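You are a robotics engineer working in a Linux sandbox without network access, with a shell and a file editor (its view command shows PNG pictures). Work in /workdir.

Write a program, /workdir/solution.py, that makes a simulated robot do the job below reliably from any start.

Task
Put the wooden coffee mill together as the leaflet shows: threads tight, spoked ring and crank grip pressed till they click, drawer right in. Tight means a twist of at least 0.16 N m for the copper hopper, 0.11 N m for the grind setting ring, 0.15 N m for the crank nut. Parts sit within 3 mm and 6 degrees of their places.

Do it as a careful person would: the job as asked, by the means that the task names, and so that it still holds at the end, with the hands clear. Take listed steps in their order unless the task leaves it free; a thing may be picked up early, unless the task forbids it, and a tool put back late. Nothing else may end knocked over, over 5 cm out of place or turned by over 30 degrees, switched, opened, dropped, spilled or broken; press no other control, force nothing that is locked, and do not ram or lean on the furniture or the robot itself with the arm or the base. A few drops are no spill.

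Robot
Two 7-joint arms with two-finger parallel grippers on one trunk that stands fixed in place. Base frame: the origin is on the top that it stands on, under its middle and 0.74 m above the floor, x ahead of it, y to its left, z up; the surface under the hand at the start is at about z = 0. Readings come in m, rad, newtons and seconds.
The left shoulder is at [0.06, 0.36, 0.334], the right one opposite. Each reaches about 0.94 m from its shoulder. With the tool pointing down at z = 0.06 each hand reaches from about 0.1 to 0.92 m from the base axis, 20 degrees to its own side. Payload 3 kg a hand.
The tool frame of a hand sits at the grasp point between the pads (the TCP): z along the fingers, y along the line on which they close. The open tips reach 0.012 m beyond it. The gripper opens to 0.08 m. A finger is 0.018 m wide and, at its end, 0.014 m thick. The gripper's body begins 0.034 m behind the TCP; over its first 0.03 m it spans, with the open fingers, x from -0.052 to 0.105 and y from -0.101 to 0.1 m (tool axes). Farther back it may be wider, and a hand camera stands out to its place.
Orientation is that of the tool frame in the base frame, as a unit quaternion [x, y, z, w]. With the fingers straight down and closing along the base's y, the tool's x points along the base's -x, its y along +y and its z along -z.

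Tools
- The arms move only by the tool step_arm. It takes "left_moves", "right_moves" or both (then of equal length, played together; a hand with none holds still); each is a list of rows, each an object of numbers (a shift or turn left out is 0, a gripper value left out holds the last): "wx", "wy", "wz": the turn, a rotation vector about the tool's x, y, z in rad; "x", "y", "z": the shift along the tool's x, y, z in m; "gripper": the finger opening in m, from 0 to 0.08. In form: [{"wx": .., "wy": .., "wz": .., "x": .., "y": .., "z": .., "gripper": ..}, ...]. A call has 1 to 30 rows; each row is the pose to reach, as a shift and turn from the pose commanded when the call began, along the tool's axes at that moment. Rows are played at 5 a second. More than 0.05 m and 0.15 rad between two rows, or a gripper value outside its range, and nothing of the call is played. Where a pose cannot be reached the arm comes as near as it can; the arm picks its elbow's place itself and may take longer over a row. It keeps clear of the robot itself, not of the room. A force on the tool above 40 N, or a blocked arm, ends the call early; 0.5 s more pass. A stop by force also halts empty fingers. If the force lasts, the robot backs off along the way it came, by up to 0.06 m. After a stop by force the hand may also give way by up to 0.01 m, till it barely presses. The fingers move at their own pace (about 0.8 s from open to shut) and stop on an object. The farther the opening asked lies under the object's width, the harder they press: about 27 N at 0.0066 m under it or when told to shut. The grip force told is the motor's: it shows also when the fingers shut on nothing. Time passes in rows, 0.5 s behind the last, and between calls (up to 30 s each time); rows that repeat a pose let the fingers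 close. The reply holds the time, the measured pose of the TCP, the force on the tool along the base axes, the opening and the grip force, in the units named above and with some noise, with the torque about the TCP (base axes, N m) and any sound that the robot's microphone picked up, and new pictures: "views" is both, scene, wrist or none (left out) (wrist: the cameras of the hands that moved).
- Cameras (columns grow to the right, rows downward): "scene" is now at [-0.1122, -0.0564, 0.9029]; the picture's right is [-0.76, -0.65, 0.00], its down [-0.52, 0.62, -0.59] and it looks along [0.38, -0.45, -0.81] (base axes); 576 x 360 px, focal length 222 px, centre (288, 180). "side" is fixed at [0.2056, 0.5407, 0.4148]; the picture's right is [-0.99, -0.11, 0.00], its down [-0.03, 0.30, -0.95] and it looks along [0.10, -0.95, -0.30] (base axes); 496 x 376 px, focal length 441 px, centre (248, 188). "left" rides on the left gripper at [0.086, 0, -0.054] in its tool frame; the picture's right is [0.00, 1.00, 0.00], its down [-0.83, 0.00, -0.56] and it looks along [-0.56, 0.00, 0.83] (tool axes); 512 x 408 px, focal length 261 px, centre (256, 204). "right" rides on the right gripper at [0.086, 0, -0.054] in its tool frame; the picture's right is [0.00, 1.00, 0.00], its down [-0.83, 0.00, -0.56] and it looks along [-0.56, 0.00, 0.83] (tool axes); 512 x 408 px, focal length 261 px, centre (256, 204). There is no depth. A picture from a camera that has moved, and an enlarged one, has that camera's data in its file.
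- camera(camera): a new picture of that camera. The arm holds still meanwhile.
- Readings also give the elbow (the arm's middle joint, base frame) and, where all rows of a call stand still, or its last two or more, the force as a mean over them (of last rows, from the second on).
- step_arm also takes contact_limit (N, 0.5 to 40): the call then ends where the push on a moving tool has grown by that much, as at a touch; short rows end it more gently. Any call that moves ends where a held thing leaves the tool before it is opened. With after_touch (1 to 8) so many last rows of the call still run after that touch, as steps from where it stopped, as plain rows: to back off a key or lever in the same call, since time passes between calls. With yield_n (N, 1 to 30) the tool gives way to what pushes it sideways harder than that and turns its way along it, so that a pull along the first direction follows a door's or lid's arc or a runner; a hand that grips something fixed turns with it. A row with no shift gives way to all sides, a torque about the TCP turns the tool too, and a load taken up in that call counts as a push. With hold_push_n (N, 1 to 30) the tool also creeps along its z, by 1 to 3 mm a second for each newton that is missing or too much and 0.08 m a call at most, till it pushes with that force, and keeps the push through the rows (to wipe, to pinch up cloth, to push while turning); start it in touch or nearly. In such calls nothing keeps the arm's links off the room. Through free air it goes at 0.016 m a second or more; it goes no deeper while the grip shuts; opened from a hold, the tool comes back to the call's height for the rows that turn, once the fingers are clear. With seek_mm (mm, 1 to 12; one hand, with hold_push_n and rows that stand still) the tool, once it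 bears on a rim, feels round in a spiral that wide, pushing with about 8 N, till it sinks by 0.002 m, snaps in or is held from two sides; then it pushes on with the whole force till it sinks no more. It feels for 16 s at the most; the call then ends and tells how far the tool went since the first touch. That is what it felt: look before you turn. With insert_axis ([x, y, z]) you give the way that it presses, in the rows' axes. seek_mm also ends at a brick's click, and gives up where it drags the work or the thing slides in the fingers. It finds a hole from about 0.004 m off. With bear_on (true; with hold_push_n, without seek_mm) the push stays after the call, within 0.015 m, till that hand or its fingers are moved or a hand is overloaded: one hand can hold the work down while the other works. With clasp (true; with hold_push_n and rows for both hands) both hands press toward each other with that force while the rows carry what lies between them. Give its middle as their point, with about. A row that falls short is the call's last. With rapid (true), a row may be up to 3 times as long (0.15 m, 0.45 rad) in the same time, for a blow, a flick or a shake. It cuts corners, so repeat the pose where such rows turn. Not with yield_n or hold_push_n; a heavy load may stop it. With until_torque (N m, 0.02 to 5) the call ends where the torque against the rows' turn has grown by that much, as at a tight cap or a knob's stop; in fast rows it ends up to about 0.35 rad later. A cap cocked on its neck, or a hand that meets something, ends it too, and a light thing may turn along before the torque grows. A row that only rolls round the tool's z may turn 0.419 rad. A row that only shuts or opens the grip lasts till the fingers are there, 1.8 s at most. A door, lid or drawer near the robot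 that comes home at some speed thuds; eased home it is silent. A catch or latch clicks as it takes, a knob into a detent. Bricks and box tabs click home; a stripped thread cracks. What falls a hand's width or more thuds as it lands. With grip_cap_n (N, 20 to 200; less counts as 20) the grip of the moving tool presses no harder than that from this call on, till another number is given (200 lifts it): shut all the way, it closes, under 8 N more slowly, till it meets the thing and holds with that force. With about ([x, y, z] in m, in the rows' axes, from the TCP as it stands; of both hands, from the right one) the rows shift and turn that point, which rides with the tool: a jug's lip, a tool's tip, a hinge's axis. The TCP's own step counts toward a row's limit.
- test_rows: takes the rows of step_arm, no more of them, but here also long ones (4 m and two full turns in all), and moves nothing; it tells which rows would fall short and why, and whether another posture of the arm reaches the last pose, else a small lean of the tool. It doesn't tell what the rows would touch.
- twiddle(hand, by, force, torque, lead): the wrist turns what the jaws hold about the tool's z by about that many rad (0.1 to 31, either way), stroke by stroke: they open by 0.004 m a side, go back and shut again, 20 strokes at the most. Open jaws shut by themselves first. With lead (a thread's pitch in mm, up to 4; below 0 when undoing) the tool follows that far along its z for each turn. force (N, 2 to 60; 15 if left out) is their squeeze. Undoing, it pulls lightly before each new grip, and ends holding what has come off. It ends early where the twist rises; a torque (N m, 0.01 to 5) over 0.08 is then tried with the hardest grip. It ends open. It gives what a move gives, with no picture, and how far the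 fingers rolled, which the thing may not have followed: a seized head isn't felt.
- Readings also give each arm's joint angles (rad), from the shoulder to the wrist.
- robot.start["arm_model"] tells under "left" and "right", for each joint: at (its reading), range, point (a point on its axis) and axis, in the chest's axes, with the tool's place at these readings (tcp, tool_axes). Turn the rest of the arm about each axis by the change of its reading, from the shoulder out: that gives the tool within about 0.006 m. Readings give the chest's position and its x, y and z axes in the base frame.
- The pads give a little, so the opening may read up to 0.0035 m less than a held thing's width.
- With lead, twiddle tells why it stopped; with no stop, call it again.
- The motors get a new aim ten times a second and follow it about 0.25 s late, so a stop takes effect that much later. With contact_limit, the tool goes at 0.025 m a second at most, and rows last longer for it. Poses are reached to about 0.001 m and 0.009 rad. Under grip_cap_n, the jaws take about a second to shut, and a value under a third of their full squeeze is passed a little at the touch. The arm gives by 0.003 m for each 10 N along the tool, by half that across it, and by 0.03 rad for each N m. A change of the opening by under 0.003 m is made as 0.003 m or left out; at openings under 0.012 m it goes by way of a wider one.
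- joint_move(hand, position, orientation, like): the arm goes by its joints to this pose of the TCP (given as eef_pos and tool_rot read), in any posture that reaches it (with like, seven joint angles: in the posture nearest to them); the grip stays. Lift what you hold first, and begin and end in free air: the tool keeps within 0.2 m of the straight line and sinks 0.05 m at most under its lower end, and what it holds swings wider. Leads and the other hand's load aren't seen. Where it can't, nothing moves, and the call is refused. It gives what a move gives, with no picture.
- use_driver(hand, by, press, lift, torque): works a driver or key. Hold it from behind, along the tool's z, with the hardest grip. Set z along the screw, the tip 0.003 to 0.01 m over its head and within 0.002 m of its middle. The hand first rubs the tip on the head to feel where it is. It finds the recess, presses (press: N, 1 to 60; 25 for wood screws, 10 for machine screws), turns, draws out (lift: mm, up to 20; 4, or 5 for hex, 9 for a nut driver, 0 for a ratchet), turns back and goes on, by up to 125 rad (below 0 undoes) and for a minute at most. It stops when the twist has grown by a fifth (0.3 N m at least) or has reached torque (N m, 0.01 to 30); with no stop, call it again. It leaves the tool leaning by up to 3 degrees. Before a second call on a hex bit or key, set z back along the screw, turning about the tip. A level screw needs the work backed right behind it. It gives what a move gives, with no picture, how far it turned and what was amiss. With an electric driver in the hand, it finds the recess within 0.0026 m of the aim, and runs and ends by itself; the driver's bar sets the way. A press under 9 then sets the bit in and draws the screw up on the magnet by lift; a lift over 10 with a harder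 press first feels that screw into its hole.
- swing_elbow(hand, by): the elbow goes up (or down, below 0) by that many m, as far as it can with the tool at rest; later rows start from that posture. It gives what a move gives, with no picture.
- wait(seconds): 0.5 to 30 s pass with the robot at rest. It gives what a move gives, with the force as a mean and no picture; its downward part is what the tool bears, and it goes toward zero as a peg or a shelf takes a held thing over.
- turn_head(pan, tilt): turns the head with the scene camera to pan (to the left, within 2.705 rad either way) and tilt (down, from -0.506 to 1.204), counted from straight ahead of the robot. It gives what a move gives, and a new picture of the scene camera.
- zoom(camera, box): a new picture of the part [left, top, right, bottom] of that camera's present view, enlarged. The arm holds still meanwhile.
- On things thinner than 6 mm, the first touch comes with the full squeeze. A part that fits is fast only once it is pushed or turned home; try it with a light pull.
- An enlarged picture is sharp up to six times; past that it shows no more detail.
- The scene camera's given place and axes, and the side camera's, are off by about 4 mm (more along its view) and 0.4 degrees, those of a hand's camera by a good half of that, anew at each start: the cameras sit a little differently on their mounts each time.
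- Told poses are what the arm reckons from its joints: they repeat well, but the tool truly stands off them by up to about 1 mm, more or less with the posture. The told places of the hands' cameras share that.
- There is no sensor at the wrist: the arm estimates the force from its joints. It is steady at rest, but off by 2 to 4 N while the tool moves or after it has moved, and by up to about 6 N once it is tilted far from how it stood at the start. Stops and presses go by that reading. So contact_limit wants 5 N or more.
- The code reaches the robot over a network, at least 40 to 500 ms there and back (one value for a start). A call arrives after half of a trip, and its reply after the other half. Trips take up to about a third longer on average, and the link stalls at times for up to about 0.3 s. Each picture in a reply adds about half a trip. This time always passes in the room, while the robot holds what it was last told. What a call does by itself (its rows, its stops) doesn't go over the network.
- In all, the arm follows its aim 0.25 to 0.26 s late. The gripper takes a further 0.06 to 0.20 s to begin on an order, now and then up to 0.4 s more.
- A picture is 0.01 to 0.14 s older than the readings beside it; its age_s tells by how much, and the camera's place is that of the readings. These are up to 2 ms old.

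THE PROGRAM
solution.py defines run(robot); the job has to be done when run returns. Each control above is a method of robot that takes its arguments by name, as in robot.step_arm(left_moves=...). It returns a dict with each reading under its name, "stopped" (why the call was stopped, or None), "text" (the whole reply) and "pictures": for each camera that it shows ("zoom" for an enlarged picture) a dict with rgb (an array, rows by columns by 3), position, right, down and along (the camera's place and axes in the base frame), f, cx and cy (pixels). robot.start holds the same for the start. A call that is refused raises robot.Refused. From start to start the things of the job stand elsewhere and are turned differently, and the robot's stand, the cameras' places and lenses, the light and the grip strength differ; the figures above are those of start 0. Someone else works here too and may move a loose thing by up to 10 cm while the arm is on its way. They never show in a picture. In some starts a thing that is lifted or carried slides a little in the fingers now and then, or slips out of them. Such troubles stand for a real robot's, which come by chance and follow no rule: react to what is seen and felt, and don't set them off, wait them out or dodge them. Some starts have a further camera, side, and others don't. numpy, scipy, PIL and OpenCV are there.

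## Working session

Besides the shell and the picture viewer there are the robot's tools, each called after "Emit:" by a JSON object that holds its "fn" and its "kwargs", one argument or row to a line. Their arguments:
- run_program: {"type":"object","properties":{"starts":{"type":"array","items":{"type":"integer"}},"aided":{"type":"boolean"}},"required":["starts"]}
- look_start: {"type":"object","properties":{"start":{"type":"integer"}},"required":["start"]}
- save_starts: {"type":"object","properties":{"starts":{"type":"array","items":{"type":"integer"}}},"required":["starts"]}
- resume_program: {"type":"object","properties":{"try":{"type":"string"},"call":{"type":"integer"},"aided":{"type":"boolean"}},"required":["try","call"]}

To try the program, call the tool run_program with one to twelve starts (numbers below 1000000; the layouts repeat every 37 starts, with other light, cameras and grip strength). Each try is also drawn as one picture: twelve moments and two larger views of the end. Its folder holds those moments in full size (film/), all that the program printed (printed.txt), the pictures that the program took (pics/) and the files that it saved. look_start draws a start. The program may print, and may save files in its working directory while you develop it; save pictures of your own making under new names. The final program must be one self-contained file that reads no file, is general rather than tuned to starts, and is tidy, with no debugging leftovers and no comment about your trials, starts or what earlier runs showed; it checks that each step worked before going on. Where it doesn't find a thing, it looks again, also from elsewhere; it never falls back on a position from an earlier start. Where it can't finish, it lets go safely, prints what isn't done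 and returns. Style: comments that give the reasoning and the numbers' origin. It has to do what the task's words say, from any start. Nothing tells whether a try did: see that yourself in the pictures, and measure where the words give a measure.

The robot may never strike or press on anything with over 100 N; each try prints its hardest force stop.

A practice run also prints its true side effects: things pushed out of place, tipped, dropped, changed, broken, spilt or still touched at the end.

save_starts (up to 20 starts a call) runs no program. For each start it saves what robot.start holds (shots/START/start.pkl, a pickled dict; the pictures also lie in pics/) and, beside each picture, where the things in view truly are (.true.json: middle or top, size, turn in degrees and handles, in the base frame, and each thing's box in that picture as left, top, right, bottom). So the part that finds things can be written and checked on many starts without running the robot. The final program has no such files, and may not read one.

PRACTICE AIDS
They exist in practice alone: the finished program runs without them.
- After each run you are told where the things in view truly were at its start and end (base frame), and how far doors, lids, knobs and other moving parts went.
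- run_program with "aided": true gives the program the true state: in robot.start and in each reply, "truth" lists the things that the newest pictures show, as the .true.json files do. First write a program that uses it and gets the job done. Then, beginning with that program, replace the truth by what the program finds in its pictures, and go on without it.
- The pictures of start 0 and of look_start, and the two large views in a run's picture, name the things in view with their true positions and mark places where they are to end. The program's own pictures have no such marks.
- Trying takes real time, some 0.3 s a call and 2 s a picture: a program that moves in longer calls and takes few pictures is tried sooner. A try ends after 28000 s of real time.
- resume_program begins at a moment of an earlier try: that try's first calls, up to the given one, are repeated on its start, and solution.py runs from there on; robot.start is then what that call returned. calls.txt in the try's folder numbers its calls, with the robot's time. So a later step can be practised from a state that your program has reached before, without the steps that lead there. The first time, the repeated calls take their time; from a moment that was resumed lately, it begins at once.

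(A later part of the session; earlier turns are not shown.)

```bash
cd /workdir; cat dev/src/30_arm.py
```

```text
# --------------------------------------------------------------------------------------
# The arms. The controller knows nothing of the room, and a wall stands beside the right
# arm, so every move is first played through on a model made of balls.
# --------------------------------------------------------------------------------------
# Points on the seven joint axes and the TCP with all joints at zero, from the shoulder:
# robot.start["arm_model"] turned back to zero. Joints 1, 3, 5, 7 turn about z, the rest
# about y; the left arm counts its z joints the other way round.
JOINT_POINTS = np.array([[0, 0, 0], [0, 0, 0], [0, 0, .316], [.0825, 0, .316], [0, 0, .7],
                         [0, 0, .7], [-.088, 0, .807], [-.088, 0, .907]])


def both_sides(balls):
    """The balls (x, y, z, radius, ...) and their mirror images in y."""
    return balls + [(x, -y, *rest) for x, y, *rest in balls if y]


# (x, y, z, radius, joint that carries it), in the same zero posture.
LINK_BALLS = np.array(both_sides([
    (0, .065, 0, .065, 0), (0, 0, .09, .068, 1), (0, 0, .16, .064, 1), (0, 0, .23, .064, 2),
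    (.045, .03, .28, .06, 2), (.0825, .052, .316, .062, 2), (.04, .03, .365, .06, 3),
    (0, 0, .41, .062, 3), (0, 0, .47, .06, 4), (0, .04, .53, .052, 4), (0, .07, .59, .044, 4),
    (0, .075, .645, .044, 4), (0, .072, .7, .058, 4), (0, 0, .7, .058, 5),
    (-.045, .03, .7, .052, 5), (-.088, .02, .675, .054, 5), (-.088, 0, .725, .05, 5)]))
UPPER_ARM = LINK_BALLS[:, 4] < 2
# The gripper in its tool frame, outlined in side views: flange, body, a box on its -x
# side, and the camera on its stalk.
HAND_BALLS = np.array(both_sides(
    [(0, 0, -.135, .048), (0, .065, -.118, .032), (0, .085, -.095, .022)]
    + [(0, y, -.054, .021) for y in np.linspace(0, .084, 8)]
    + [(0, y, -.08, .03) for y in np.linspace(0, .075, 4)]
    + [(-.037, .008, -.056, .019), (-.037, .008, -.074, .019), (.045, 0, -.092, .01),
       (.063, 0, -.083, .01), (.094, .005, -.067, .021)]))
# A finger, with y counted from its pad's face.
FINGER_BALLS = np.array([(x, .007, z, .0068) for x in (-.0035, .0035) for z in (.0055, -.003)]
                        + [(0, .014, -.014, .01), (0, .017, -.026, .011)])
FINGER_TIP = 0.012
OPEN = 0.08

ROW_SHIFT, ROW_TURN, MAX_ROWS = 0.04, 0.13, 30   # a little under what step_arm allows
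JOINT_MARGIN = 0.06      # nearer to a limit the controller starts to swing the elbow out
# One arm waits with its hand high in front of its shoulder while the other works.
REST = np.array([0, -0.9, 0, 2.2, 0, 1.3, 0])
TRAVEL_GAP = 0.02        # room kept round arm and load on the way
TRAVEL_FLOOR = 0.06      # loose parts may have been moved; the tallest is 55 mm


class Arm:
    def __init__(self, cell, side):
        self.cell, self.side = cell, side
        model = cell.robot.start["arm_model"][side]
        self.shoulder = np.array(model["point"][0]) + cell.robot.start["chest position"]
        self.sign = np.where(np.arange(7) % 2, 1, np.sign(model["axis"][0][2]))
        self.low, self.high = np.array(model["range"]).T
        self.command = self.tool
        self.load = None          # the Thing in the fingers
        self.in_hand = None       # its pose in the tool frame
        self.hold = None          # how it was taken
        self.random = np.random.default_rng(0)

    # ---- readings ----
    def reading(self, name):
        return np.array(self.cell.reply[f"{self.side}_{name}"])

    @property
    def joints(self):
        return self.reading("joint angles")

    @property
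    def tool(self):
        return pose(self.reading("eef_pos"), Rotation.from_quat(self.reading("tool_rot")).as_matrix())

    @property
    def width(self):
        return float(self.reading("width"))

    @property
    def other(self):
        return next(arm for arm in self.cell.arms if arm is not self)

    # ---- kinematics ----
    def frames(self, joints):
        """Rotations and places of the seven joints and the tool, for an array of postures."""
        angles = np.asarray(joints) * self.sign
        rot, place = np.eye(3), np.broadcast_to(self.shoulder, angles.shape[:-1] + (3,))
        rots, places = [], []
        for k in range(7):
            rot = rot @ turn(1 if k % 2 else 2, angles[..., k])
            rots.append(rot)
            places.append(place)
            place = place + rot @ (JOINT_POINTS[k + 1] - JOINT_POINTS[k])
        return np.stack(rots + [rot], -3), np.stack(places + [place], -2)

    def tool_at(self, joints):
        rots, places = self.frames(joints)
        return pose(places[7], rots[7])

    def slack(self, joints):
        """How far the joint nearest to a limit is from it."""
        return np.minimum(joints - self.low, self.high - joints).min(-1)

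    def postures(self, tool, count=120):
        """All postures that reach a pose, sampled along the last joint (closed form)."""
        q7 = np.linspace(self.low[6], self.high[6], count) * self.sign[6]
        rot6 = tool[:3, :3] @ turn(2, -q7)
        wrist = tool[:3, 3] - self.shoulder - rot6 @ (JOINT_POINTS[7] - JOINT_POINTS[5])
        upper, fore = JOINT_POINTS[3], JOINT_POINTS[5] - JOINT_POINTS[3]
        bend = (norm(wrist) ** 2 - upper @ upper - fore @ fore) / (2 * norm(upper) * norm(fore))
        q7, rot6, wrist, bend = (a[abs(bend) < 1] for a in (q7, rot6, wrist, bend))
        q4 = np.arccos(bend) + np.arctan2(upper[0], upper[2]) - np.arctan2(fore[0], fore[2])
        # The line from shoulder to wrist, as forearm and wrist see it, gives joints 5 and 6.
        seen4 = turn(1, -q4) @ upper + fore
        seen6 = np.einsum("nji,nj->ni", rot6, wrist)
        ratio = seen4[:, 2] / np.hypot(seen6[:, 0], seen6[:, 2])
        found = []
        for flip6, flip2 in itertools.product((1, -1), repeat=2):
            q6 = flip6 * np.arccos(np.clip(ratio, -1, 1)) - np.arctan2(seen6[:, 0], seen6[:, 2])
            seen5 = np.einsum("nij,nj->ni", turn(1, q6), seen6)
            q5 = np.arctan2(seen4[:, 1], seen4[:, 0]) - np.arctan2(seen5[:, 1], seen5[:, 0])
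            rot3 = rot6 @ turn(1, -q6) @ turn(2, -q5) @ turn(1, -q4)
            q1 = np.arctan2(flip2 * rot3[:, 1, 2], flip2 * rot3[:, 0, 2])
            q2 = flip2 * np.arccos(np.clip(rot3[:, 2, 2], -1, 1))
            q3 = np.arctan2(flip2 * rot3[:, 2, 1], -flip2 * rot3[:, 2, 0])
            middle6 = (self.low[5] + self.high[5]) / 2
            joints = np.c_[q1, q2, q3, q4, wrap(q5), wrap(q6 - middle6) + middle6, q7]
            found.append((joints * self.sign)[abs(ratio) < 1])
        joints = np.vstack(found)
        return joints[self.slack(joints) > JOINT_MARGIN]

    def follow(self, joints, tools):
        """The postures that step_arm goes through: it takes the smallest joint steps.

        Works on several first postures at once. Gives (poses, postures, 7), and for each
        first posture whether the way stays reachable and off the joint limits."""
        joints, way = np.atleast_2d(joints), []
        good = np.ones(len(joints), bool)
        for tool in tools:
            before = joints
            for _ in range(2):
                rots, places = self.frames(joints)
                axes = np.where((np.arange(7) % 2)[:, None], rots[:, :7, :, 1], rots[:, :7, :, 2])
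                jacobian = np.concatenate([np.cross(axes, places[:, 7:] - places[:, :7]), axes], 2)
                jacobian *= self.sign[:, None]
                spin = np.cross(rots[:, 7], tool[:3, :3], axisa=1, axisb=0).sum(1) / 2
                error = np.c_[tool[:3, 3] - places[:, 7], spin]
                gram = jacobian.transpose(0, 2, 1) @ jacobian + 1e-5 * np.eye(6)
                joints = joints + (jacobian @ np.linalg.solve(gram, error[..., None]))[..., 0]
            good &= (norm(error) < 0.004) & (abs(joints - before).max(1) < 0.25)
            good &= self.slack(joints) > JOINT_MARGIN / 2
            way.append(joints)
        return np.array(way), good

    # ---- room ----
    def hand_balls(self, opening, loaded=True):
        fingers = FINGER_BALLS + (0, opening / 2, 0, 0)
        balls = [HAND_BALLS, fingers, fingers * (1, -1, 1, 1)]
        if loaded and self.load is not None:
            own = self.load.model.balls
            balls.append(np.c_[carry(self.in_hand, own[:, :3]), own[:, 3]])
        return np.vstack(balls)

    def balls(self, joints, hand):
        """Centres of the link balls and of the hand's balls for an array of postures."""
        rots, places = self.frames(joints)
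        owner = LINK_BALLS[:, 4].astype(int)
        links = places[..., owner, :] + np.einsum("...nij,nj->...ni", rots[..., owner, :, :],
                                                  LINK_BALLS[:, :3] - JOINT_POINTS[owner])
        return links, places[..., 7:, :] + hand[:, :3] @ np.swapaxes(rots[..., 7, :, :], -1, -2)

    def link_gap(self, joints, blocks, other_joints):
        """Room between the links and the obstacles, and between the hand and the robot."""
        hand = self.hand_balls(OPEN)
        links, tips = self.balls(joints, hand)
        radii = LINK_BALLS[:, 3]
        gap = (blocks.distance(links[..., ~UPPER_ARM, :]) - radii[~UPPER_ARM]).min(-1)
        far_hand = self.other.hand_balls(OPEN)
        pairs = [(tips, hand[:, 3], links[..., UPPER_ARM, :], radii[UPPER_ARM]),
                 (np.concatenate([links, tips], -2), np.r_[radii, hand[:, 3]],
                  np.vstack(self.other.balls(other_joints, far_hand)), np.r_[radii, far_hand[:, 3]])]
        for mine, my_radii, theirs, their_radii in pairs:
            square = ((mine ** 2).sum(-1)[..., :, None] + (theirs ** 2).sum(-1)[..., None, :]
                      - 2 * mine @ np.swapaxes(theirs, -1, -2))
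            apart = np.sqrt(np.maximum(square, 0)) - my_radii[:, None] - their_radii
            gap = np.minimum(gap, apart.min((-1, -2)))
        return gap

    def travel_gaps(self, joints, blocks):
        """Room round the links, round the hand, and above the height of loose parts."""
        hand = self.hand_balls(self.width)
        tips = self.balls(joints, hand)[1]
        return np.stack([self.link_gap(joints, blocks, self.other.joints),
                         (blocks.distance(tips) - hand[:, 3]).min(-1),
                         (tips[..., 2] - hand[:, 3]).min(-1) - TRAVEL_FLOOR + TRAVEL_GAP], -1)

    # ---- straight moves ----
    def play(self, tools, opening=None, **options):
        """Plays poses as step_arm rows; opening is one value or one for each pose."""
        rows = []
        for tool, gap in zip(tools, np.broadcast_to(opening, len(tools))):
            step = inverse(self.command) @ tool
            values = np.r_[step[:3, 3], rotvec_of(step[:3, :3])].round(6)
            rows.append(dict(zip(("x", "y", "z", "wx", "wy", "wz"), values.tolist())))
            if gap is not None:
                rows[-1]["gripper"] = float(np.clip(gap, 0, OPEN))
        reply = self.cell.call("step_arm", **{f"{self.side}_moves": rows}, **options)
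        self.expect(tools[-1], reply["stopped"])
        return reply

    def expect(self, command, stopped=False):
        """Keeps track of the commanded pose, from which rows count.

        Each move lands up to half a millimetre off at random; counting from the reading
        instead would add the last move's error to the next."""
        error = inverse(command) @ self.tool
        self.command = command.copy()
        if stopped or norm(error[:3, 3]) > 4 * MM:
            self.command[:3, 3] = self.tool[:3, 3]
        if norm(rotvec_of(error[:3, :3])) > 0.02:
            self.command[:3, :3] = self.tool[:3, :3]
        if self.load and (self.width < self.hold.width - 5 * MM or "left the tool" in self.cell.reply["text"]):
            thing, self.load = self.load, None
            thing.lose(self.tool[:3, 3])
            raise Trouble(f"the {thing} slipped out of the fingers")

    def line(self, tool, step=ROW_SHIFT, opening=None, **options):
        """Goes straight to a pose; tells whether it got there without a stop."""
        tools = between(self.command, tool, step, ROW_TURN)
        return not any(self.play(tools[k:k + MAX_ROWS], opening, **options)["stopped"]
                       for k in range(0, len(tools), MAX_ROWS))

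    def rise(self, height, step=ROW_SHIFT):
        return self.line(shifted(self.command, height * UP), step)

    def fingers(self, opening, **options):
        return self.play([self.command], opening, **options)

    def putting(self, point, place):
        """The command that brings a point of the load to a place without turning the tool.

        The tool's turn is a little off, too, but stays as it is while none is asked for."""
        return pose(place - self.tool[:3, :3] @ carry(self.in_hand, point), self.command[:3, :3])

    # ---- travel ----
    def route(self, goal, blocks):
        """Postures between which straight joint moves keep clear (two random trees that meet)."""
        start = self.joints
        ends = np.array([start, goal])
        end_gaps = self.travel_gaps(ends, blocks) - 0.002

        def free_part(a, b):
            way = np.linspace(a, b, int(abs(b - a).max() / 0.04) + 2)
            # A move may begin or end nearer to things than it should pass them.
            wanted = (end_gaps + 0.03 * norm(way[:, None] - ends)[..., None]).min(1)
            short = self.travel_gaps(way, blocks) < np.minimum(wanted, TRAVEL_GAP)
            blocked = np.flatnonzero(short.any(1))
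            return (True, b) if not len(blocked) else (False, way[max(blocked[0] - 3, 0)])

        if free_part(start, goal)[0]:
            return [goal]
        trees = [[(start, None)], [(goal, None)]]
        for attempt in range(900):
            spread = 0.35 + attempt / 400
            aim = start + (goal - start) * self.random.random() + self.random.normal(0, spread, 7)
            aim = np.clip(aim, self.low + 0.16, self.high - 0.16)
            tips = {}
            for k in (attempt % 2, 1 - attempt % 2):
                near = min(trees[k], key=lambda node: norm(node[0] - aim))
                met, aim = free_part(near[0], aim)
                tips[k] = (aim, near)
                if norm(aim - near[0]) > 0.1:
                    trees[k].append(tips[k])
            if met:
                break
        else:
            return None
        halves = [[], []]
        for k, node in tips.items():
            while node:
                halves[k].append(node[0])
                node = node[1]
        way = halves[0][::-1] + halves[1][1:]
        for _ in range(40):      # cut corners
            if len(way) > 2:
                k = self.random.integers(1, len(way) - 1)
                nearer = (way[k - 1] + way[k + 1]) / 2
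                nearer = nearer + (way[k] - nearer) * self.random.uniform(0.3, 0.9)
                if free_part(way[k - 1], way[k + 1])[0]:
                    del way[k]
                elif free_part(way[k - 1], nearer)[0] and free_part(nearer, way[k + 1])[0]:
                    way[k] = nearer
        return way[1:]

    def joint_line(self, goal):
        """A straight move in the joints, in pieces that joint_move takes as they are."""
        start = self.joints
        places = self.frames(np.linspace(start, goal, 15))[1][:, 7]
        bulge = norm(places - np.linspace(places[0], places[-1], 15)).max()
        if bulge > 0.12 or places[:, 2].min() < min(places[0, 2], places[-1, 2]) - 0.03:
            return self.joint_line((start + goal) / 2) and self.joint_line(goal)
        tool = self.tool_at(goal)
        try:
            reply = self.cell.call("joint_move", hand=self.side, position=tool[:3, 3].tolist(),
                                   orientation=Rotation.from_matrix(tool[:3, :3]).as_quat().tolist(),
                                   like=goal.tolist())
        except self.cell.robot.Refused:
            if abs(goal - start).max() > 0.3:
                return self.joint_line((start + goal) / 2) and self.joint_line(goal)
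            # Over so short a way the elbow stays near its planned place with rows as well.
            return self.line(tool) and norm(self.tool[:3, 3] - tool[:3, 3]) < 4 * MM
        self.expect(tool, reply["stopped"])
        return not reply["stopped"]

    def travel(self, goal):
        """Goes to a posture through free air."""
        way = self.route(goal, self.cell.blocks())
        if way is None:
            raise Trouble(f"no free way for the {self.side} arm")
        for joints in way:
            if not self.joint_line(joints):
                raise Trouble(f"the {self.side} arm was stopped on its way")

    def park(self):
        if abs(self.joints - REST).max() > 0.1:
            self.travel(REST)

    def strain(self, joints):
        """A cost for postures: near a limit, twisted, or with the elbow hanging out."""
        near_limit = np.maximum(0.3 - np.minimum(joints - self.low, self.high - joints), 0)
        elbow = self.frames(joints)[1][..., 3, 2]
        return (8 * (near_limit ** 2).sum(-1) / 0.3 + 0.25 * abs(joints[..., [0, 2, 4]]).sum(-1)
                + 6 * np.maximum(0.52 - elbow, 0))

    def best_posture(self, tools, blocks, other_joints=REST):
        """The cheapest posture at the first pose from which step_arm can go through the rest.

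        Gives (cost, posture), or None."""
        # The last pose is mostly the hardest to reach, so the search runs backwards from it.
        joints = self.postures(tools[-1])
        if len(joints):
            joints = joints[self.link_gap(joints, blocks, other_joints) > TRAVEL_GAP / 2]
        if not len(joints):
            return None
        joints = joints[np.argsort(self.strain(joints))][:60]
        joints = joints[::1 + len(joints) // 16]
        way, good = self.follow(joints, along(tools[::-1], 0.015, 0.1))
        if not good.any():
            return None
        way = way[:, good]
        gap = self.link_gap(way[::-3], blocks, other_joints).min(0)
        cost = (self.strain(way).max(0) + 0.25 * norm(way[-1] - self.joints)
                + 30 * np.maximum(0.04 - gap, 0))
        cost[gap < TRAVEL_GAP / 2] = np.inf
        best = np.argmin(cost)
        return (cost[best], way[-1, best]) if np.isfinite(cost[best]) else None
```

```bash
cd /workdir; cat dev/src/40_vision.py dev/src/50_cell.py
```

```text
# --------------------------------------------------------------------------------------
# Seeing. There is no depth, so a part is placed by laying its shape's edges on the edges
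# in the picture.
# --------------------------------------------------------------------------------------
class Picture:
    def __init__(self, shot, camera, fingers=(), tool=None):
        self.rgb = shot["rgb"]
        self.focal, self.centre = shot["f"], np.array([shot["cx"], shot["cy"]])
        self.camera = camera        # pose: x right, y down, z along the view
        self.fingers = list(fingers)
        self.screens = list(fingers)    # (solid, pose) pairs known to stand in the view
        self.tool = tool
        self.size = np.array(self.rgb.shape[1::-1])
        # In logarithms an edge is as strong in shade as in light; the 30 tames dark grain.
        self.tone = np.log(self.rgb.astype(np.float32) + 30)
        self.blurs, self.slopes = {}, {}

    @property
    def eye(self):
        return self.camera[:3, 3]

    def project(self, points):
        local = (points - self.eye) @ self.camera[:3, :3]
        return self.centre + self.focal * local[..., :2] / np.maximum(local[..., 2:], 1e-3)

    def motion(self, points, shifts):
        """How the points' pixels move when the points move by small shifts."""
        return (self.project(points + shifts * 1e-5) - self.project(points)) * 1e5

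    def shows(self, pixels, border=2):
        return ((pixels > border) & (pixels < self.size - border)).all(-1)

    def pixel_size(self, point):
        return (point - self.eye) @ self.camera[:3, 2] / self.focal

    def blurred(self, sigma):
        sigma = max(0.75, round(sigma * 2) / 2)
        if sigma not in self.blurs:
            self.blurs[sigma] = cv2.GaussianBlur(self.tone, (0, 0), sigma)
        return self.blurs[sigma]

    def slope(self, sigma):
        """Per pixel, the edge strength (0 to 1) times the cosine and sine of twice its direction."""
        sigma = max(0.75, round(sigma * 2) / 2)
        if sigma not in self.slopes:
            gx, gy = (cv2.Sobel(self.blurred(sigma), -1, k, 1 - k) * (sigma + 0.7) / 8 for k in (1, 0))
            pair = np.stack([(gx * gx - gy * gy).sum(2), 2 * (gx * gy).sum(2)], -1)
            power = norm(pair)[..., None]
            self.slopes[sigma] = pair / (power + FAINT_EDGE ** 2)
        return self.slopes[sigma]

    def outline(self, model, frame, screens=()):
        """The visible edge points of a part (in its own frame) and their normals in the picture."""
        found = []
        for solid in model.solids:
            points, directions, outward = solid.edges(carry(inverse(frame @ solid.frame), self.eye))
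            rot = solid.frame[:3, :3].T
            found.append((carry(solid.frame, points), directions @ rot, outward @ rot))
        own, directions, outward = (np.vstack(arrays) for arrays in zip(*found))
        points = carry(frame, own)
        keep = self.shows(self.project(points)) & (points[:, 2] > -0.002)
        solids = [(solid, frame) for solid in model.solids] + list(screens) + self.screens
        keep[keep] = ~hidden(self.eye, carry(frame, own + 0.0003 * outward)[keep], solids)
        heading = unit(self.motion(points[keep], unit(directions[keep]) @ frame[:3, :3].T))
        return own[keep], heading[:, ::-1] * (1, -1)

    def nearest_edges(self, pixels, normals, reach):
        """Along each normal: how far off the best edge lies (px), and its strength (0 to 1)."""
        sigma = reach / 5
        steps = np.linspace(-reach, reach, 21)
        where = (pixels[:, None] + steps[:, None] * normals[:, None] - 0.5).astype(np.float32)
        strip = cv2.remap(self.blurred(sigma), where[..., 0], where[..., 1], cv2.INTER_CUBIC,
                          borderMode=cv2.BORDER_REPLICATE)
        slope = norm(np.gradient(strip, steps, axis=1)) * (max(sigma, 0.75) + 0.7)
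        left, middle, right = slope[:, :-2], slope[:, 1:-1], slope[:, 2:]
        appeal = np.where((middle >= left) & (middle > right), np.sqrt(middle), 0)
        best = (appeal * np.exp(-1.5 * (steps[1:-1] / reach) ** 2)).argmax(1)
        rows = np.arange(len(best))
        left, middle, right, appeal = (a[rows, best] for a in (left, middle, right, appeal))
        vertex = np.clip((right - left) / (2 * (2 * middle - left - right) + 1e-9), -1, 1)
        strength = (appeal > 0) * middle ** 2 / (middle ** 2 + FAINT_EDGE ** 2)
        return steps[best + 1] + vertex * (steps[1] - steps[0]), strength

    def agreement(self, pixels, normals, sigma):
        """How well edges of the right direction run through these pixels (0 to 1 each)."""
        index = np.clip(pixels, 0, self.size - 1).astype(int)
        pair = self.slope(sigma)[index[..., 1], index[..., 0]]
        return np.maximum(pair[..., 0] * (normals[..., 0] ** 2 - normals[..., 1] ** 2)
                          + pair[..., 1] * 2 * normals[..., 0] * normals[..., 1], 0)


FAINT_EDGE = 0.05       # an edge of this slope counts half: well above wood grain and noise
SIZE_ERROR = 0.12 * MM  # how well the models' radii are known


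def nudged(frame, axes, change):
    """The frame after a small shift and turn (six numbers) along and about the given axes."""
    rot = axes[:3, :3]
    return shifted(swung(frame, axes[:3, 3], rot @ change[3:]), rot @ change[:3])


def adjust(sightings, place, spread, reaches, guess=0.0):
    """Finds the numbers that lay the outlines best on the pictures' edges.

    sightings: (picture, model) pairs. place(numbers): the pose for each of them. spread: how
    far from zero each number is expected (0: it is fixed). reaches: how far an edge is
    looked for in each round. Gives the numbers and the share of the outlines that found an edge."""
    spread = np.asarray(spread, float)
    free, numbers = np.flatnonzero(spread), np.zeros(len(spread)) + guess
    for reach in reaches:
        outlines = [picture.outline(model, frame)
                    for (picture, model), frame in zip(sightings, place(numbers))]
        used = [k for k, (own, _) in enumerate(outlines) if len(own)]
        if not used:
            return numbers, 0.0
        for _ in range(3):
            frames = place(numbers)
            moved = [place(numbers + 1e-5 * np.eye(len(spread))[k]) for k in free]
            rows, gaps, weights, close = [], [], [], []
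            for k in used:
                picture, (own, normals) = sightings[k][0], outlines[k]
                pixels = picture.project(carry(frames[k], own))
                grain = picture.pixel_size(carry(frames[k], own.mean(0)))
                span = max(reach / grain, 2.5)
                gap, strength = picture.nearest_edges(pixels, normals, span)
                rows.append(np.array([((picture.project(carry(other[k], own)) - pixels) * normals).sum(1)
                                      for other in moved]).T * 1e5)
                gaps.append(gap)
                # Neighbouring points share their errors, so one counts as good to a quarter
                # of a millimetre or one pixel only.
                weights.append(strength / (1 + (gap / (0.4 * span)) ** 2) ** 2
                               / max(0.25 * MM / grain, 1) ** 2)
                close.append(strength * (abs(gap) < max(0.35 * MM / grain, 1.2)))
            rows, gaps, weights = np.vstack(rows), np.concatenate(gaps), np.concatenate(weights)
            normal = rows.T @ (rows * weights[:, None]) + np.diag(spread[free] ** -2)
            numbers[free] += np.linalg.solve(normal, rows.T @ (weights * gaps)
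                                             - numbers[free] / spread[free] ** 2)
    return numbers, float(np.concatenate(close).mean())


def best_shift(picture, model, frame, axes, reach, step):
    """Tries shifts on a grid along the given axes; gives the best pose and its score."""
    ticks = np.arange(-int(reach / step), int(reach / step) + 1) * step
    shifts = np.array(list(itertools.product(ticks, repeat=len(axes)))) @ axes
    own, normals = picture.outline(model, frame)
    if len(own) < 8:
        return frame, 0.0
    every = slice(None, None, 1 + len(own) // 250)
    points = carry(frame, own[every])
    pixels = picture.project(points + shifts[:, None])
    sigma = 0.45 * step / picture.pixel_size(points.mean(0))
    scores = (picture.agreement(pixels, normals[every], sigma) * picture.shows(pixels)).mean(1)
    return shifted(frame, shifts[scores.argmax()]), scores.max()


def best_turn(picture, model, frame, centre, yaws, reach, step):
    """The same for several turns about the upright through a centre, with shifts on the level."""
    return max((best_shift(picture, model, swung(frame, centre, yaw * UP), np.eye(3)[:2], reach, step)
                for yaw in yaws), key=lambda found: found[1])


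def fit(picture, model, frame, axes, spread, reach=2 * MM, start=None):
    """Moves a part along and about the axes till it fits the picture.

    frame is where it is expected and spread how sure that is; start is a better first guess.
    Gives the pose, and the share of its outline that lies on edges."""
    # A model a tenth of a millimetre too large looks like a part nearer to the camera. A
    # seventh number, a shift along the line of sight, takes that up and is then dropped.
    sight = carry(frame, model.middle) - picture.eye
    spread = np.r_[spread, 2 * SIZE_ERROR / model.size]
    guess = np.zeros(7)
    if start is not None:
        change = inverse(axes) @ start @ inverse(frame) @ axes
        guess[:6] = np.r_[change[:3, 3], rotvec_of(change[:3, :3])]
    numbers, share = adjust([(picture, model)], lambda n: [shifted(nudged(frame, axes, n[:6]), n[6] * sight)],
                            spread, reach * np.array([1, 0.5, 0.25]), guess)
    return nudged(frame, axes, numbers[:6]), share


# --------------------------------------------------------------------------------------
# The cell: the robot, its hand cameras, and what is known of the room.
# --------------------------------------------------------------------------------------
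# What a finger hides, with y counted from its pad's face: the pad and the knuckle.
FINGER_SCREENS = [Brick((-9, 9), (-0.3, 15), (-6.2, 11.2)), Brick((-11, 11), (7, 28), (-40, -6))]
# Four sharp edges of the black pad on the open finger at +y and at -y, measured in enlarged pictures.
PAD_EDGES = np.array([[(8.4, 49.25, -3), (8.4, 49.25, 8.5)], [(8.4, 43, 9.86), (8.4, 48, 9.86)],
                      [(6, 47.85, -5.6), (-7, 47.85, -5.6)], [(-8.3, 42, -5.6), (-8.3, 47, -5.6)]])
PADS = [Model("pad", [Wire(PAD_EDGES * (1, side, 1))], round_=False) for side in (1, -1)]
# A hand camera is off by a good half of 4 mm and 0.4 degrees.
CAMERA_SPREAD = [2.5 * MM] * 3 + [0.25 * DEG] * 3
ARM_ERROR = 0.5 * MM        # the tool stands off its told place by up to 1 mm
GOOD_FIT = 0.55             # share of an outline that has to lie on edges; right fits give 0.7 up


def told_camera(shot):
    u, _, v = np.linalg.svd(np.c_[shot["right"], shot["down"], shot["along"]])
    return pose(shot["position"], u @ v)


class Cell:
    def __init__(self, robot):
        self.robot, self.reply = robot, robot.start
        self.arms = self.left, self.right = Arm(self, "left"), Arm(self, "right")
        self.things = {model: Thing(model) for model in (
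            MILL, HOLDER, DRAWER, BURR, SHAFT, HOPPER, SPOKED, BUSH, SETTING, SPACER, CRANK, NUT, GRIP)}
        self.mill = self.things[MILL]
        self.fitted = {self.mill: np.eye(4)}      # what is on the mill, with its pose there
        self.lens = {arm: robot.start["pictures"][arm.side] for arm in self.arms}
        self.mount = {arm: inverse(arm.tool) @ told_camera(self.lens[arm]) for arm in self.arms}
        self.mount_error = {}
        self.fixtures = []
        self.sounds = []

    def call(self, name, **arguments):
        reply = getattr(self.robot, name)(**arguments)
        if "left_eef_pos" in reply:
            self.reply = reply
        self.sounds += re.findall(r"heard: (.*)", reply["text"])
        return reply

    def standing(self, without=()):
        """The things whose place is known and which are in no hand."""
        return [thing for thing in self.things.values() if thing.frame is not None
                and thing not in without and all(thing is not arm.load for arm in self.arms)]

    def loose(self):
        """The parts that may be put elsewhere; the shaft stands only in its holder."""
        return [thing for thing in self.standing(self.fitted)
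                if thing.model is not HOLDER and (thing.model is not SHAFT or thing.lies)]

    def blocks(self):
        return Blocks([box_block(np.eye(4), (-1, 2), (-2, 2), (-1, 0))] + self.fixtures
                      + [block for thing in self.standing() for block in thing.blocks])

    def gaps(self, balls, things):
        """Room between balls (x, y, z, radius) and each of these things, and the fixtures (None)."""
        owned = [(None, block) for block in self.fixtures] + [(t, block) for t in things for block in t.blocks]
        apart = (Blocks([block for _, block in owned]).distances(balls[:, :3]) - balls[:, 3:]).min(0)
        gaps = {}
        for (owner, _), gap in zip(owned, apart):
            gaps[owner] = min(gap, gaps.get(owner, np.inf))
        return gaps

    def set_mill(self, frame):
        for thing, on_mill in self.fitted.items():
            thing.frame = frame @ on_mill

    def assembly(self):
        return joined("mill", [(thing.model, on_mill) for thing, on_mill in self.fitted.items()])

    # ---- hand cameras ----
    def look(self, arm, point, size):
        """An enlarged picture from a hand camera that spans size round a point."""
        error = self.mount_error.get(arm, np.eye(4))
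        whole = Picture(self.lens[arm], arm.tool @ self.mount[arm] @ error)
        half = whole.size / 2 * np.clip(size / whole.pixel_size(point) / whole.size[1], 1 / 6, 1)
        middle = np.clip(whole.project(point), half, whole.size - half)
        box = np.r_[middle - half, middle + half].round().astype(int).tolist()
        shot = self.call("zoom", camera=arm.side, box=box)["pictures"]["zoom"]
        tool = told_camera(shot) @ inverse(self.mount[arm])
        fingers = [(solid, tool @ upright(0, 0, 0, side) @ pose((0, arm.width / 2, 0)))
                   for solid in FINGER_SCREENS for side in (0, np.pi)]
        return Picture(shot, told_camera(shot) @ error, fingers, tool)

    def screen(self, picture, subjects, arm):
        """Lets the other things hide what lies behind them in a picture."""
        others = [(thing.model, thing.frame) for thing in self.standing(subjects)]
        if arm.load is not None and arm.load not in subjects:
            others.append((arm.load.model, picture.tool @ arm.in_hand))
        picture.screens = picture.fingers + [
            (solid, frame) for model, frame in others for solid in model.solids
            if picture.shows(picture.project(carry(frame, model.skin))).any()]

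    def calibrate(self, arm):
        """Finds how the camera truly sits on the hand.

        The open fingers fix its place. Its tilt comes from three looks at the mill; only the
        last joint turns between them, so the arm's own error stays the same."""
        arm.fingers(OPEN)
        sightings, seen, mill = [], [], self.mill.frame
        for pad in PADS:
            picture = self.look(arm, carry(arm.tool, pad.middle), 0.042)
            picture.screens = []
            sightings.append((picture, pad))
            seen.append(best_shift(picture, pad, picture.tool, picture.camera[:3, :2].T, 9 * MM, 0.5 * MM)[0])
        top, blocks = carry(mill, (0, 0, MILL.height)), self.blocks()
        for lean in (0, -0.35, 0.35, -0.6, 0.6):
            # The camera's axis meets the tool's 73 mm beyond the fingers; a little farther is safer.
            heading = np.arctan2(*(top - arm.shoulder)[1::-1])
            joints = arm.postures(pose(top, hand_rot(heading, lean)) @ pose((0, 0, -0.095)))
            rolled = np.repeat(joints[np.argsort(arm.strain(joints))][:40:4, None], 9, 1)
            rolled[..., 6] = np.linspace(-2, 2, 9) * (1 if arm.joints[6] < 0 else -1)
            clear = [way for way in rolled if arm.travel_gaps(way, blocks).min() > TRAVEL_GAP]
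            for joints in clear[0][::4] if clear else []:
                arm.travel(joints)
                picture = self.look(arm, top, 0.18)
                self.screen(picture, [self.mill], arm)
                frame, share = self.search(picture, MILL, mill, 0.015, 6 * DEG)
                if share > GOOD_FIT:
                    sightings.append((picture, MILL))
                    seen.append(frame)
            if clear:
                break

        def place(numbers):
            back = inverse(nudged(np.eye(4), np.eye(4), numbers[:6]))
            return [picture.camera @ back @ inverse(picture.camera)
                    @ (nudged(mill, mill, numbers[6:]) if model is MILL else picture.tool)
                    for picture, model in sightings]

        def misses(scaled):
            pixels = [picture.project(carry(frame, model.skin[::9])) - picture.project(carry(found, model.skin[::9]))
                      for (picture, model), frame, found in zip(sightings, place(scaled * spread), seen)]
            return np.r_[np.vstack(pixels).ravel() / 3, scaled]

        # The first guess comes from the single fits, the last from all edges together.
        spread = np.r_[CAMERA_SPREAD, 0.02, 0.02, ARM_ERROR, 0, 0, 0.2]
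        numbers, share = adjust(sightings, place, spread, (1.5 * MM, 0.8 * MM, 0.4 * MM),
                                least_squares(misses, np.zeros(12)).x * spread)
        if share < GOOD_FIT:
            raise Trouble(f"the {arm.side} camera does not show the fingers and the mill as it should")
        self.mount_error[arm] = self.mount_error.get(arm, np.eye(4)) @ nudged(np.eye(4), np.eye(4), numbers[:6])
        self.set_mill(nudged(mill, mill, numbers[6:]))

    def search(self, picture, model, frame, reach, yaw_reach):
        """Finds a part that stands up to reach off on the table, and is turned by up to yaw_reach."""
        middle = carry(frame, model.middle)
        step = np.clip(reach / 12, 0.8 * MM, 2.5 * MM)
        turns = int(yaw_reach * model.size / 2 / (1.5 * step))
        yaws = np.arange(-turns, turns + 1) * yaw_reach / max(turns, 1)
        frame = best_turn(picture, model, frame, middle, yaws, reach, step)[0]
        return fit(picture, model, frame, pose(carry(frame, model.middle)),
                   [3 * MM, 3 * MM, ARM_ERROR, 0, 0, min(yaw_reach, 0.1)], max(1.5 * step, 1.5 * MM))
```

```bash
cd /workdir; cat dev/src/55_planning.py dev/src/60_handling.py
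```

```text
# --------------------------------------------------------------------------------------
# Planning: which arm takes a part, by which hold, and what has to be moved first.
# Costs are on the scale of Arm.strain, where an easy posture costs about 1.
# --------------------------------------------------------------------------------------
PAD = np.array([(x, 0, z) for x in np.linspace(-8.4, 8.4, 7) for z in np.linspace(-5.6, 12, 11)]) * MM
YAWS = np.arange(0, 360, 20) * DEG
HAND_GAP = 2.5 * MM         # least room between the hand and a thing beside it
LOAD_GAP = 6 * MM           # the same for a load, of which only points on the skin are checked
LIFT = 0.08                 # from this height above its grasp the camera has a part in the middle
CLEARING_COST = 2.5         # for each part that has to be put aside first
STAGING_COST = 2.5          # for setting the part itself down and taking it anew


class Hold:
    """One way to grasp a part: the tool's pose in the part's frame, and the width there."""

    def __init__(self, tool, width, cost):
        self.tool, self.width, self.cost = tool, width, cost
        self.opening = min(width + 14 * MM, OPEN)
        self.lean = tilt_of(tool @ np.diag([1, -1, -1, 1]))


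def holds(width, band, pitches, at=(0, 0), yaws=(0,), cost=0.0):
    """Holds whose pads reach down to the foot of a band of heights (mm) and bear on it at a place.

    The pitches (degrees) come in the order of preference."""
    found = []
    for yaw, (rank, pitch) in itertools.product(yaws, enumerate(pitches)):
        rot = hand_rot(yaw * DEG, pitch * DEG)
        pad = PAD @ rot.T
        height = band[0] * MM - pad[:, 2].min()
        bearing = pad[pad[:, 2] + height <= band[1] * MM].mean(0)
        place = np.r_[np.array(at) * MM - bearing[:2], height]
        found.append(Hold(pose(place, rot), width * MM, cost + 0.3 * rank))
    return found


# Up to 55 degrees a hold can put a part on the mill; the steeper ones are for lying parts.
LEANS = (0, 20, -20, 35, -35, 45, -45, 55, -55, 70, -70, 88, -88)

# The band of each hold is what stays free once the part is on the mill. Over the shaft,
# whose tip would meet the palm, the planner finds that only the leaning holds will do.
HOLDS = {
    MILL: holds(51.2, (71.5, 80), (0,), yaws=range(0, 360, 30)),
    DRAWER: [hold for side in (1, -1) for hold in
             holds(74, (12, 34), side * np.array([15, 30, 0]), (0, -20), (-90 * side,))
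             + holds(3.7, (17, 34), side * np.array([15, 30, 0]), (35.15, -18), (-90 * side,), 1.5)
             + holds(3.7, (17, 34), side * np.array([15, 30, 0]), (-35.15, -18), (-90 * side,), 1.5)
             + holds(74, (12, 34), side * np.array([-15, -30]), (0, 10), (-90 * side,), 2.0)
             + holds(3.7, (17, 34), (0, 20, -20), (0, 54.65), (90 + 90 * side,), 2.0)],
    BURR: holds(42, (11, 19), LEANS),
    SHAFT: holds(8, (84, 103), LEANS),
    HOPPER: holds(59.2, (32, 54), (40, 35, 45, 0, 20, -20, -45, 55, 88, -88)),
    SPOKED: holds(23.2, (12.5, 20), (35, 45, 0, 20, -20, -45)),
    BUSH: holds(20, (17, 23), LEANS),
    SETTING: holds(39.8, (9, 20), LEANS),
    SPACER: holds(20, (1.5, 9), LEANS),
    CRANK: holds(18, (1.5, 10), (0, 20, -20), yaws=(0, 180)),
    NUT: holds(24.4, (4.5, 14), LEANS),
    # The ball sits where the pads' grooves cross, 3 mm beyond the TCP.
    GRIP: [Hold(pose((0, 0, 0.0235), hand_rot(0, pitch * DEG)) @ pose((0, 0, -0.003)), 0.0288, 0.3 * rank)
           for rank, pitch in enumerate(LEANS)],
}


# Holds that only serve to put a part elsewhere: the crank by its pin, a lying part by its ends.
SPARE_HOLDS = {model: [Hold(pose((0.003, 0, model.height / 2), turn(1, -np.pi / 2) @ turn(2, side)),
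                            model.height, 2.0) for side in (np.pi / 2, -np.pi / 2)]
               for model in (BURR, HOPPER, BUSH, SETTING, SPACER, NUT, GRIP)}
SPARE_HOLDS[CRANK] = holds(7, (11, 23), (0, 20), (72, 0), range(0, 360, 30), 2.0)


def way_down(tool, rise):
    return [shifted(tool, rise * UP), tool]


def cheapest(options):
    return min(filter(None, options), key=lambda option: option.cost, default=None)


class Planner:
    def __init__(self, cell):
        self.cell = cell

    def best_way(self, arm, ways, opening, thing=None, in_hand=None, may_clear=False, other_joints=REST):
        """The cheapest of several ways (lists of tool poses), or None.

        thing is what the hand is after, and in_hand its pose if it is carried. With may_clear,
        loose parts in the way only add to the cost and are named."""
        cell = self.cell
        others = cell.standing([thing])
        movable = cell.loose() if may_clear else []
        rated = []
        for way in ways:
            tools = along(way, 0.015, 0.2)
            balls = swept(tools, arm.hand_balls(opening, loaded=False))
            if (balls[:, 2] < balls[:, 3] - 0.5 * MM).any():
                continue
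            gaps = cell.gaps(balls, others)
            if in_hand is not None:
                skin = np.c_[thing.model.skin, np.full(len(thing.model.skin), LOAD_GAP - HAND_GAP)]
                load = swept(np.array(tools) @ in_hand, skin)
                for other, gap in cell.gaps(load, [t for t in others if t not in cell.fitted]).items():
                    gaps[other] = min(gap, gaps[other])
                balls = np.vstack([balls, load])
            in_way = [other for other in gaps if gaps[other] < HAND_GAP]
            if all(other in movable for other in in_way):
                tightest = min(gap for other, gap in gaps.items() if other not in in_way)
                rated.append(SimpleNamespace(cost=CLEARING_COST * len(in_way) + 100 * max(0.012 - tightest, 0),
                                             arm=arm, tools=way, in_way=in_way, room=balls))
        best, blocks = None, cell.blocks()
        for option in sorted(rated, key=lambda option: option.cost):
            if best and best.cost < option.cost + 1.4:
                break
            posture = arm.best_posture(option.tools, blocks, other_joints)
            if posture:
                option.cost, option.posture = option.cost + posture[0], posture[1]
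                best = cheapest([best, option])
        return best

    def best_grasp(self, arm, thing, frame, hold, may_clear):
        # The pads have to be at one height; a lying round part is counted round from its top.
        first = np.arctan2(frame[2, 1], frame[2, 0]) if tilt_of(frame) > 0.5 else 0
        turns = first + YAWS if thing.model.round else [0]
        tools = [frame @ upright(0, 0, 0, spin) @ hold.tool for spin in turns]
        tools = [tool for tool in tools if tool[2, 2] < -0.5 and abs(tool[2, 1]) < 0.25]
        # On a thin lying part the pads stop just short of the table.
        tools = [shifted(tool, np.clip(1.2 * MM - carry(tool, PAD)[:, 2].min(), 0, 5 * MM) * UP) for tool in tools]
        grasp = self.best_way(arm, [way_down(tool, LIFT) for tool in tools], hold.opening, thing, may_clear=may_clear)
        if grasp:
            grasp.hold, grasp.in_hand = hold, inverse(grasp.tools[-1]) @ frame
            grasp.cost += hold.cost
        return grasp

    def plan(self, thing, options, work, arms, may_clear=True):
        """Chooses the arm and hold with which a part is taken and its work is done.

        work(grasp) gives the ways that do the work with the tool at that pose on the part.
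        Gives the best grasp that suits the work (or None) and the best use for each arm and hold."""
        best, uses = None, []
        for hold, arm in itertools.product(sorted(options, key=lambda h: h.cost), arms[::-1]):
            if best and best.cost < hold.cost + 2.6:
                break
            use = self.best_way(arm, work(hold.tool), hold.opening, thing, inverse(hold.tool), may_clear)
            if use:
                use.hold = hold
                uses.append(use)
                grasp = self.best_grasp(arm, thing, thing.frame, hold, may_clear)
                if grasp:
                    grasp.cost, grasp.use = grasp.cost + use.cost, use
                    best = cheapest([best, grasp])
        return best, sorted(uses, key=lambda use: use.cost + use.hold.cost)

    def spots(self, thing, keep_clear):
        """Places on the job's side of the tape where a part can be put, the best first."""
        cell, model = self.cell, thing.model
        grid = np.array([(x, y, 0.01) for x in np.arange(0.12, 0.58, 0.015)
                         for y in np.arange(cell.wall + 0.08, cell.tape, 0.015)])
        reach = model.size / 2 if thing.lies else norm((model.skin - model.middle)[:, :2]).max()
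        beside = Blocks(cell.fixtures + [block for other in cell.standing([thing]) for block in other.blocks])
        room = beside.distance(grid) - reach
        for balls in keep_clear:
            low = balls[balls[:, 2] - balls[:, 3] < model.height + 0.01]
            if len(low):
                room = np.minimum(room, cKDTree(low[:, :2]).query(grid[:, :2])[0] - reach - low[:, 3].mean())
        # An arm works best some 0.42 m from its shoulder; 45 mm round a part let the fingers in.
        awkward = np.min([abs(norm((grid - arm.shoulder)[:, :2]) - 0.42) for arm in cell.arms], 0)
        merit = np.minimum(room, 0.045) - 0.15 * awkward - 0.03 * norm(grid - cell.mill.middle)
        chosen = []
        for k in np.argsort(-merit):
            if room[k] > 0.012 and all(norm(grid[k] - other) > 0.04 for other in chosen):
                chosen.append(grid[k])
        return [upright(*place[:2]) for place in chosen]

    def plan_move(self, thing, keep_clear, suits=lambda frame: True, may_clear=True):
        """A grasp and a use that set a part down at a free spot that suits.

        A lying part is stood up if that can be done, else it is laid down again."""
        model = thing.model
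        grasps = [self.best_grasp(arm, thing, thing.frame, hold, may_clear)
                  for hold in HOLDS[model] + SPARE_HOLDS.get(model, []) for arm in self.cell.arms]
        grasps = sorted(filter(None, grasps), key=lambda grasp: grasp.cost)
        for rot in [np.eye(3)] * (model is not SHAFT) + [thing.frame[:3, :3]] * bool(thing.lies):
            rest = model.resting(rot)
            able = [grasp for grasp in grasps if (rest @ inverse(grasp.in_hand))[2, 2] < -0.5]
            able = [grasp for grasp in able if len(grasp.in_way) == len(able[0].in_way)][:5]
            for spot in self.spots(thing, keep_clear)[:25] if able else []:
                frames = [spot @ upright(0, 0, 0, yaw) @ rest for yaw in YAWS[::2]]
                if model.round and rot[2, 2] == 1:
                    frames = frames if suits(frames[0]) else []
                else:
                    frames = [frame for frame in frames if suits(frame)]
                for grasp in able if frames else []:
                    grasp.work = lambda tool: [way_down(frame @ tool, LIFT) for frame in frames]
                    grasp.use = self.best_way(grasp.arm, grasp.work(inverse(grasp.in_hand)), grasp.hold.opening,
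                                              thing, grasp.in_hand)
                    if grasp.use and grasp.use.cost < 4:
                        return grasp
        return None


# --------------------------------------------------------------------------------------
# Taking parts and setting them down.
# --------------------------------------------------------------------------------------
TOUCH = 7.0                 # N; the force reading is off by up to 4 N on the move


class Hands(Planner):
    # ---- moving ----
    def go(self, way):
        """Brings an arm to the beginning of a way, with the other arm parked."""
        way.arm.other.park()
        way.arm.travel(way.posture)

    def feel(self, arm, goal, slow=0.0, limit=TOUCH):
        """Goes straight to a pose, ending at a touch; gives how far it stayed short.

        A stop comes a quarter of a second late, so the last stretch is done in short rows.
        The force reading can stop the hand in free air, so a stop counts only if the next
        try gets no farther."""
        short = np.inf
        for _ in range(5):
            far, start, tools = norm((goal - arm.command)[:3, 3]), arm.command, []
            if far > slow + 2 * MM and short == np.inf:
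                start = pose(goal[:3, 3] + (start - goal)[:3, 3] * slow / far, goal[:3, :3])
                tools = between(arm.command, start, 0.01, 0.05)
            tools += between(start, goal, 1.5 * MM, 0.05)
            stopped = any(arm.play(tools[k:k + MAX_ROWS], contact_limit=limit)["stopped"]
                          for k in range(0, len(tools), MAX_ROWS))
            before, short = short, norm((goal - arm.tool)[:3, 3])
            if not stopped or before - short < 0.7 * MM:
                break
        return short

    # ---- looking ----
    def face(self, point, distance, arms, headings=YAWS):
        """Takes a hand camera to where it looks down at a point along one of the headings.

        Gives the arm, or None if none gets there."""
        options = []
        for arm in arms:
            ahead = carry(self.cell.mount[arm], (0, 0, distance))
            ways = [[pose(point, hand_rot(heading, pitch * DEG)) @ pose(-ahead)]
                    for heading in headings for pitch in (0, 15)]
            options.append(self.best_way(arm, ways, OPEN))
        way = cheapest(options)
        if way:
            self.go(way)
            return way.arm

    def locate(self, thing, arm, reach=0.015):
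        """Places a part anew from where the hand is."""
        cell = self.cell
        picture = cell.look(arm, thing.middle, thing.model.size + 2 * reach)
        cell.screen(picture, [thing], arm)
        turns = 0 if thing.model.round and not thing.lies else 12 * DEG
        frame, share = cell.search(picture, thing.model, thing.frame, reach, turns)
        if share < GOOD_FIT:
            thing.lose(thing.middle)
            raise Trouble(f"the {thing} is not where it was")
        frame[2, 3] = thing.frame[2, 3]
        thing.frame = frame

    def see_load(self, arm):
        """Looks how the part truly sits in the fingers."""
        cell, model = self.cell, arm.load.model
        picture = cell.look(arm, carry(arm.tool @ arm.in_hand, model.middle), model.size + 0.012)
        frame = picture.tool @ arm.in_hand
        start, _ = best_shift(picture, model, frame, UP[None], 4 * MM, 0.5 * MM)
        askew = 3 * DEG if model is GRIP else 0.5 * DEG       # flat pads do not set a ball straight
        frame, share = fit(picture, model, frame, picture.tool,
                           [0.6 * MM, 0.3 * MM, 0.8 * MM, askew, 2 * DEG, askew], 1.2 * MM, start)
        if share < GOOD_FIT:
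            raise Trouble(f"the {arm.load} does not sit in the fingers as it was taken")
        arm.in_hand = inverse(picture.tool) @ frame

    def see_mill(self, arm):
        """Places the mill anew as this arm's camera sees it; the two arms differ by up to 3 mm."""
        cell, model = self.cell, self.cell.assembly()
        frame = upright(*cell.mill.frame[:2, 3], 0, yaw_of(cell.mill.frame))
        picture = cell.look(arm, carry(frame, model.middle), 0.19)
        cell.screen(picture, cell.fitted, arm)
        frame, share = cell.search(picture, model, frame, 0.02, 6 * DEG)
        if share < GOOD_FIT:
            raise Trouble("the mill is not where it was")
        cell.set_mill(frame)
        return picture

    def inspect(self, arms, headings=YAWS):
        """Looks at the mill from where a camera has all of it in view; gives the arm and the picture."""
        top = max(thing.frame[2, 3] + thing.model.height for thing in self.cell.fitted)
        arm = self.face(carry(self.cell.mill.frame, (0, 0, top - 0.03)), 0.21, arms, headings)
        if arm is None:
            raise Trouble("no camera gets a view of the mill")
        if arm.width < 0.05:
            arm.fingers(OPEN)
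        return arm, self.see_mill(arm)

    # ---- taking and leaving ----
    def close_on(self, thing, arm, hold, tool):
        """Comes down to a part from above and shuts the fingers on it."""
        arm.line(shifted(tool, 0.045 * UP))
        if self.feel(arm, tool) > 2 * MM:
            raise Trouble(f"the hand met something on its way to the {thing}")
        arm.fingers(0)
        if not -4 * MM < arm.width - hold.width < 2 * MM:
            raise Trouble(f"the fingers did not close on the {thing}")
        arm.load, arm.in_hand, arm.hold = thing, inverse(arm.tool) @ thing.frame, hold
        # The fingers push the part to their middle.
        arm.in_hand[1, 3] = inverse(hold.tool)[1, 3]

    def take(self, thing, grasp):
        self.go(grasp)
        grasp.arm.fingers(grasp.hold.opening)
        self.locate(thing, grasp.arm)
        self.close_on(thing, grasp.arm, grasp.hold, thing.frame @ inverse(grasp.in_hand))

    def bring(self, arm, work):
        """Lifts the load and carries it to the beginning of the best way that does the work."""
        arm.rise(LIFT, 0.015)
        way = self.best_way(arm, work(inverse(arm.in_hand)), arm.hold.opening, arm.load, arm.in_hand)
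        if way is None:
            raise Trouble(f"no way to bring the {arm.load}")
        self.go(way)
        return way

    def let_go(self, arm):
        arm.load.frame, arm.load = arm.tool @ arm.in_hand, None
        arm.fingers(arm.hold.opening)

    def set_down(self, way):
        """Lowers the load along a way till it rests on the table, and leaves it there."""
        arm, thing = way.arm, way.arm.load
        spot = way.tools[-1] @ arm.in_hand
        self.see_load(arm)
        tool = spot @ inverse(arm.in_hand)
        arm.line(shifted(tool, 0.025 * UP))
        self.feel(arm, shifted(tool, -1 * MM * UP), 0.008)
        self.let_go(arm)
        thing.frame = spot
        arm.rise(LIFT)
        self.locate(thing, arm)

    def move(self, thing, keep_clear, suits=lambda frame: True, depth=2):
        """Puts a part elsewhere on the table; tells whether there was a way."""
        grasp = self.plan_move(thing, keep_clear, suits, depth > 0)
        if grasp and grasp.in_way:
            return (self.move(grasp.in_way[0], keep_clear + [grasp.room, grasp.use.room], depth=depth - 1)
                    and self.move(thing, keep_clear, suits, depth))
        if grasp:
            self.take(thing, grasp)
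            self.set_down(self.bring(grasp.arm, grasp.work))
        return grasp is not None

    def prepare(self, thing, options, work, arms):
        """Moves parts about till a hand can take this one and do its work; gives that grasp."""
        for _ in range(10):
            grasp, uses = self.plan(thing, options, work, arms)
            if not uses:
                break

            def suits(frame):
                pairs = [(use.arm, use.hold) for use in uses[:2]]
                if tilt_of(frame) > 0.5:
                    # Laid down again, it has to point so that a leaning hand can stand it up.
                    pairs = [(arm, hold) for arm in self.cell.arms for hold in HOLDS[thing.model]
                             if grasp is None and 30 * DEG < hold.lean < 56 * DEG]
                trials = (self.best_grasp(arm, thing, frame, hold, False) for arm, hold in pairs)
                return any(trial and trial.cost - trial.hold.cost < 3.5 for trial in trials)

            # Where no good hold for the work is to be had as the part stands, it is set down anew.
            if grasp is None or grasp.use.cost > uses[0].cost + STAGING_COST:
                if thing in self.cell.loose() and self.move(thing, [uses[0].room], suits):
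                    continue
            if grasp is None:
                break
            in_way = grasp.in_way + grasp.use.in_way
            if not in_way:
                return grasp
            if not self.move(in_way[0], [grasp.room, grasp.use.room]):
                break
        raise Trouble(f"no hand can take the {thing} to its place")
```

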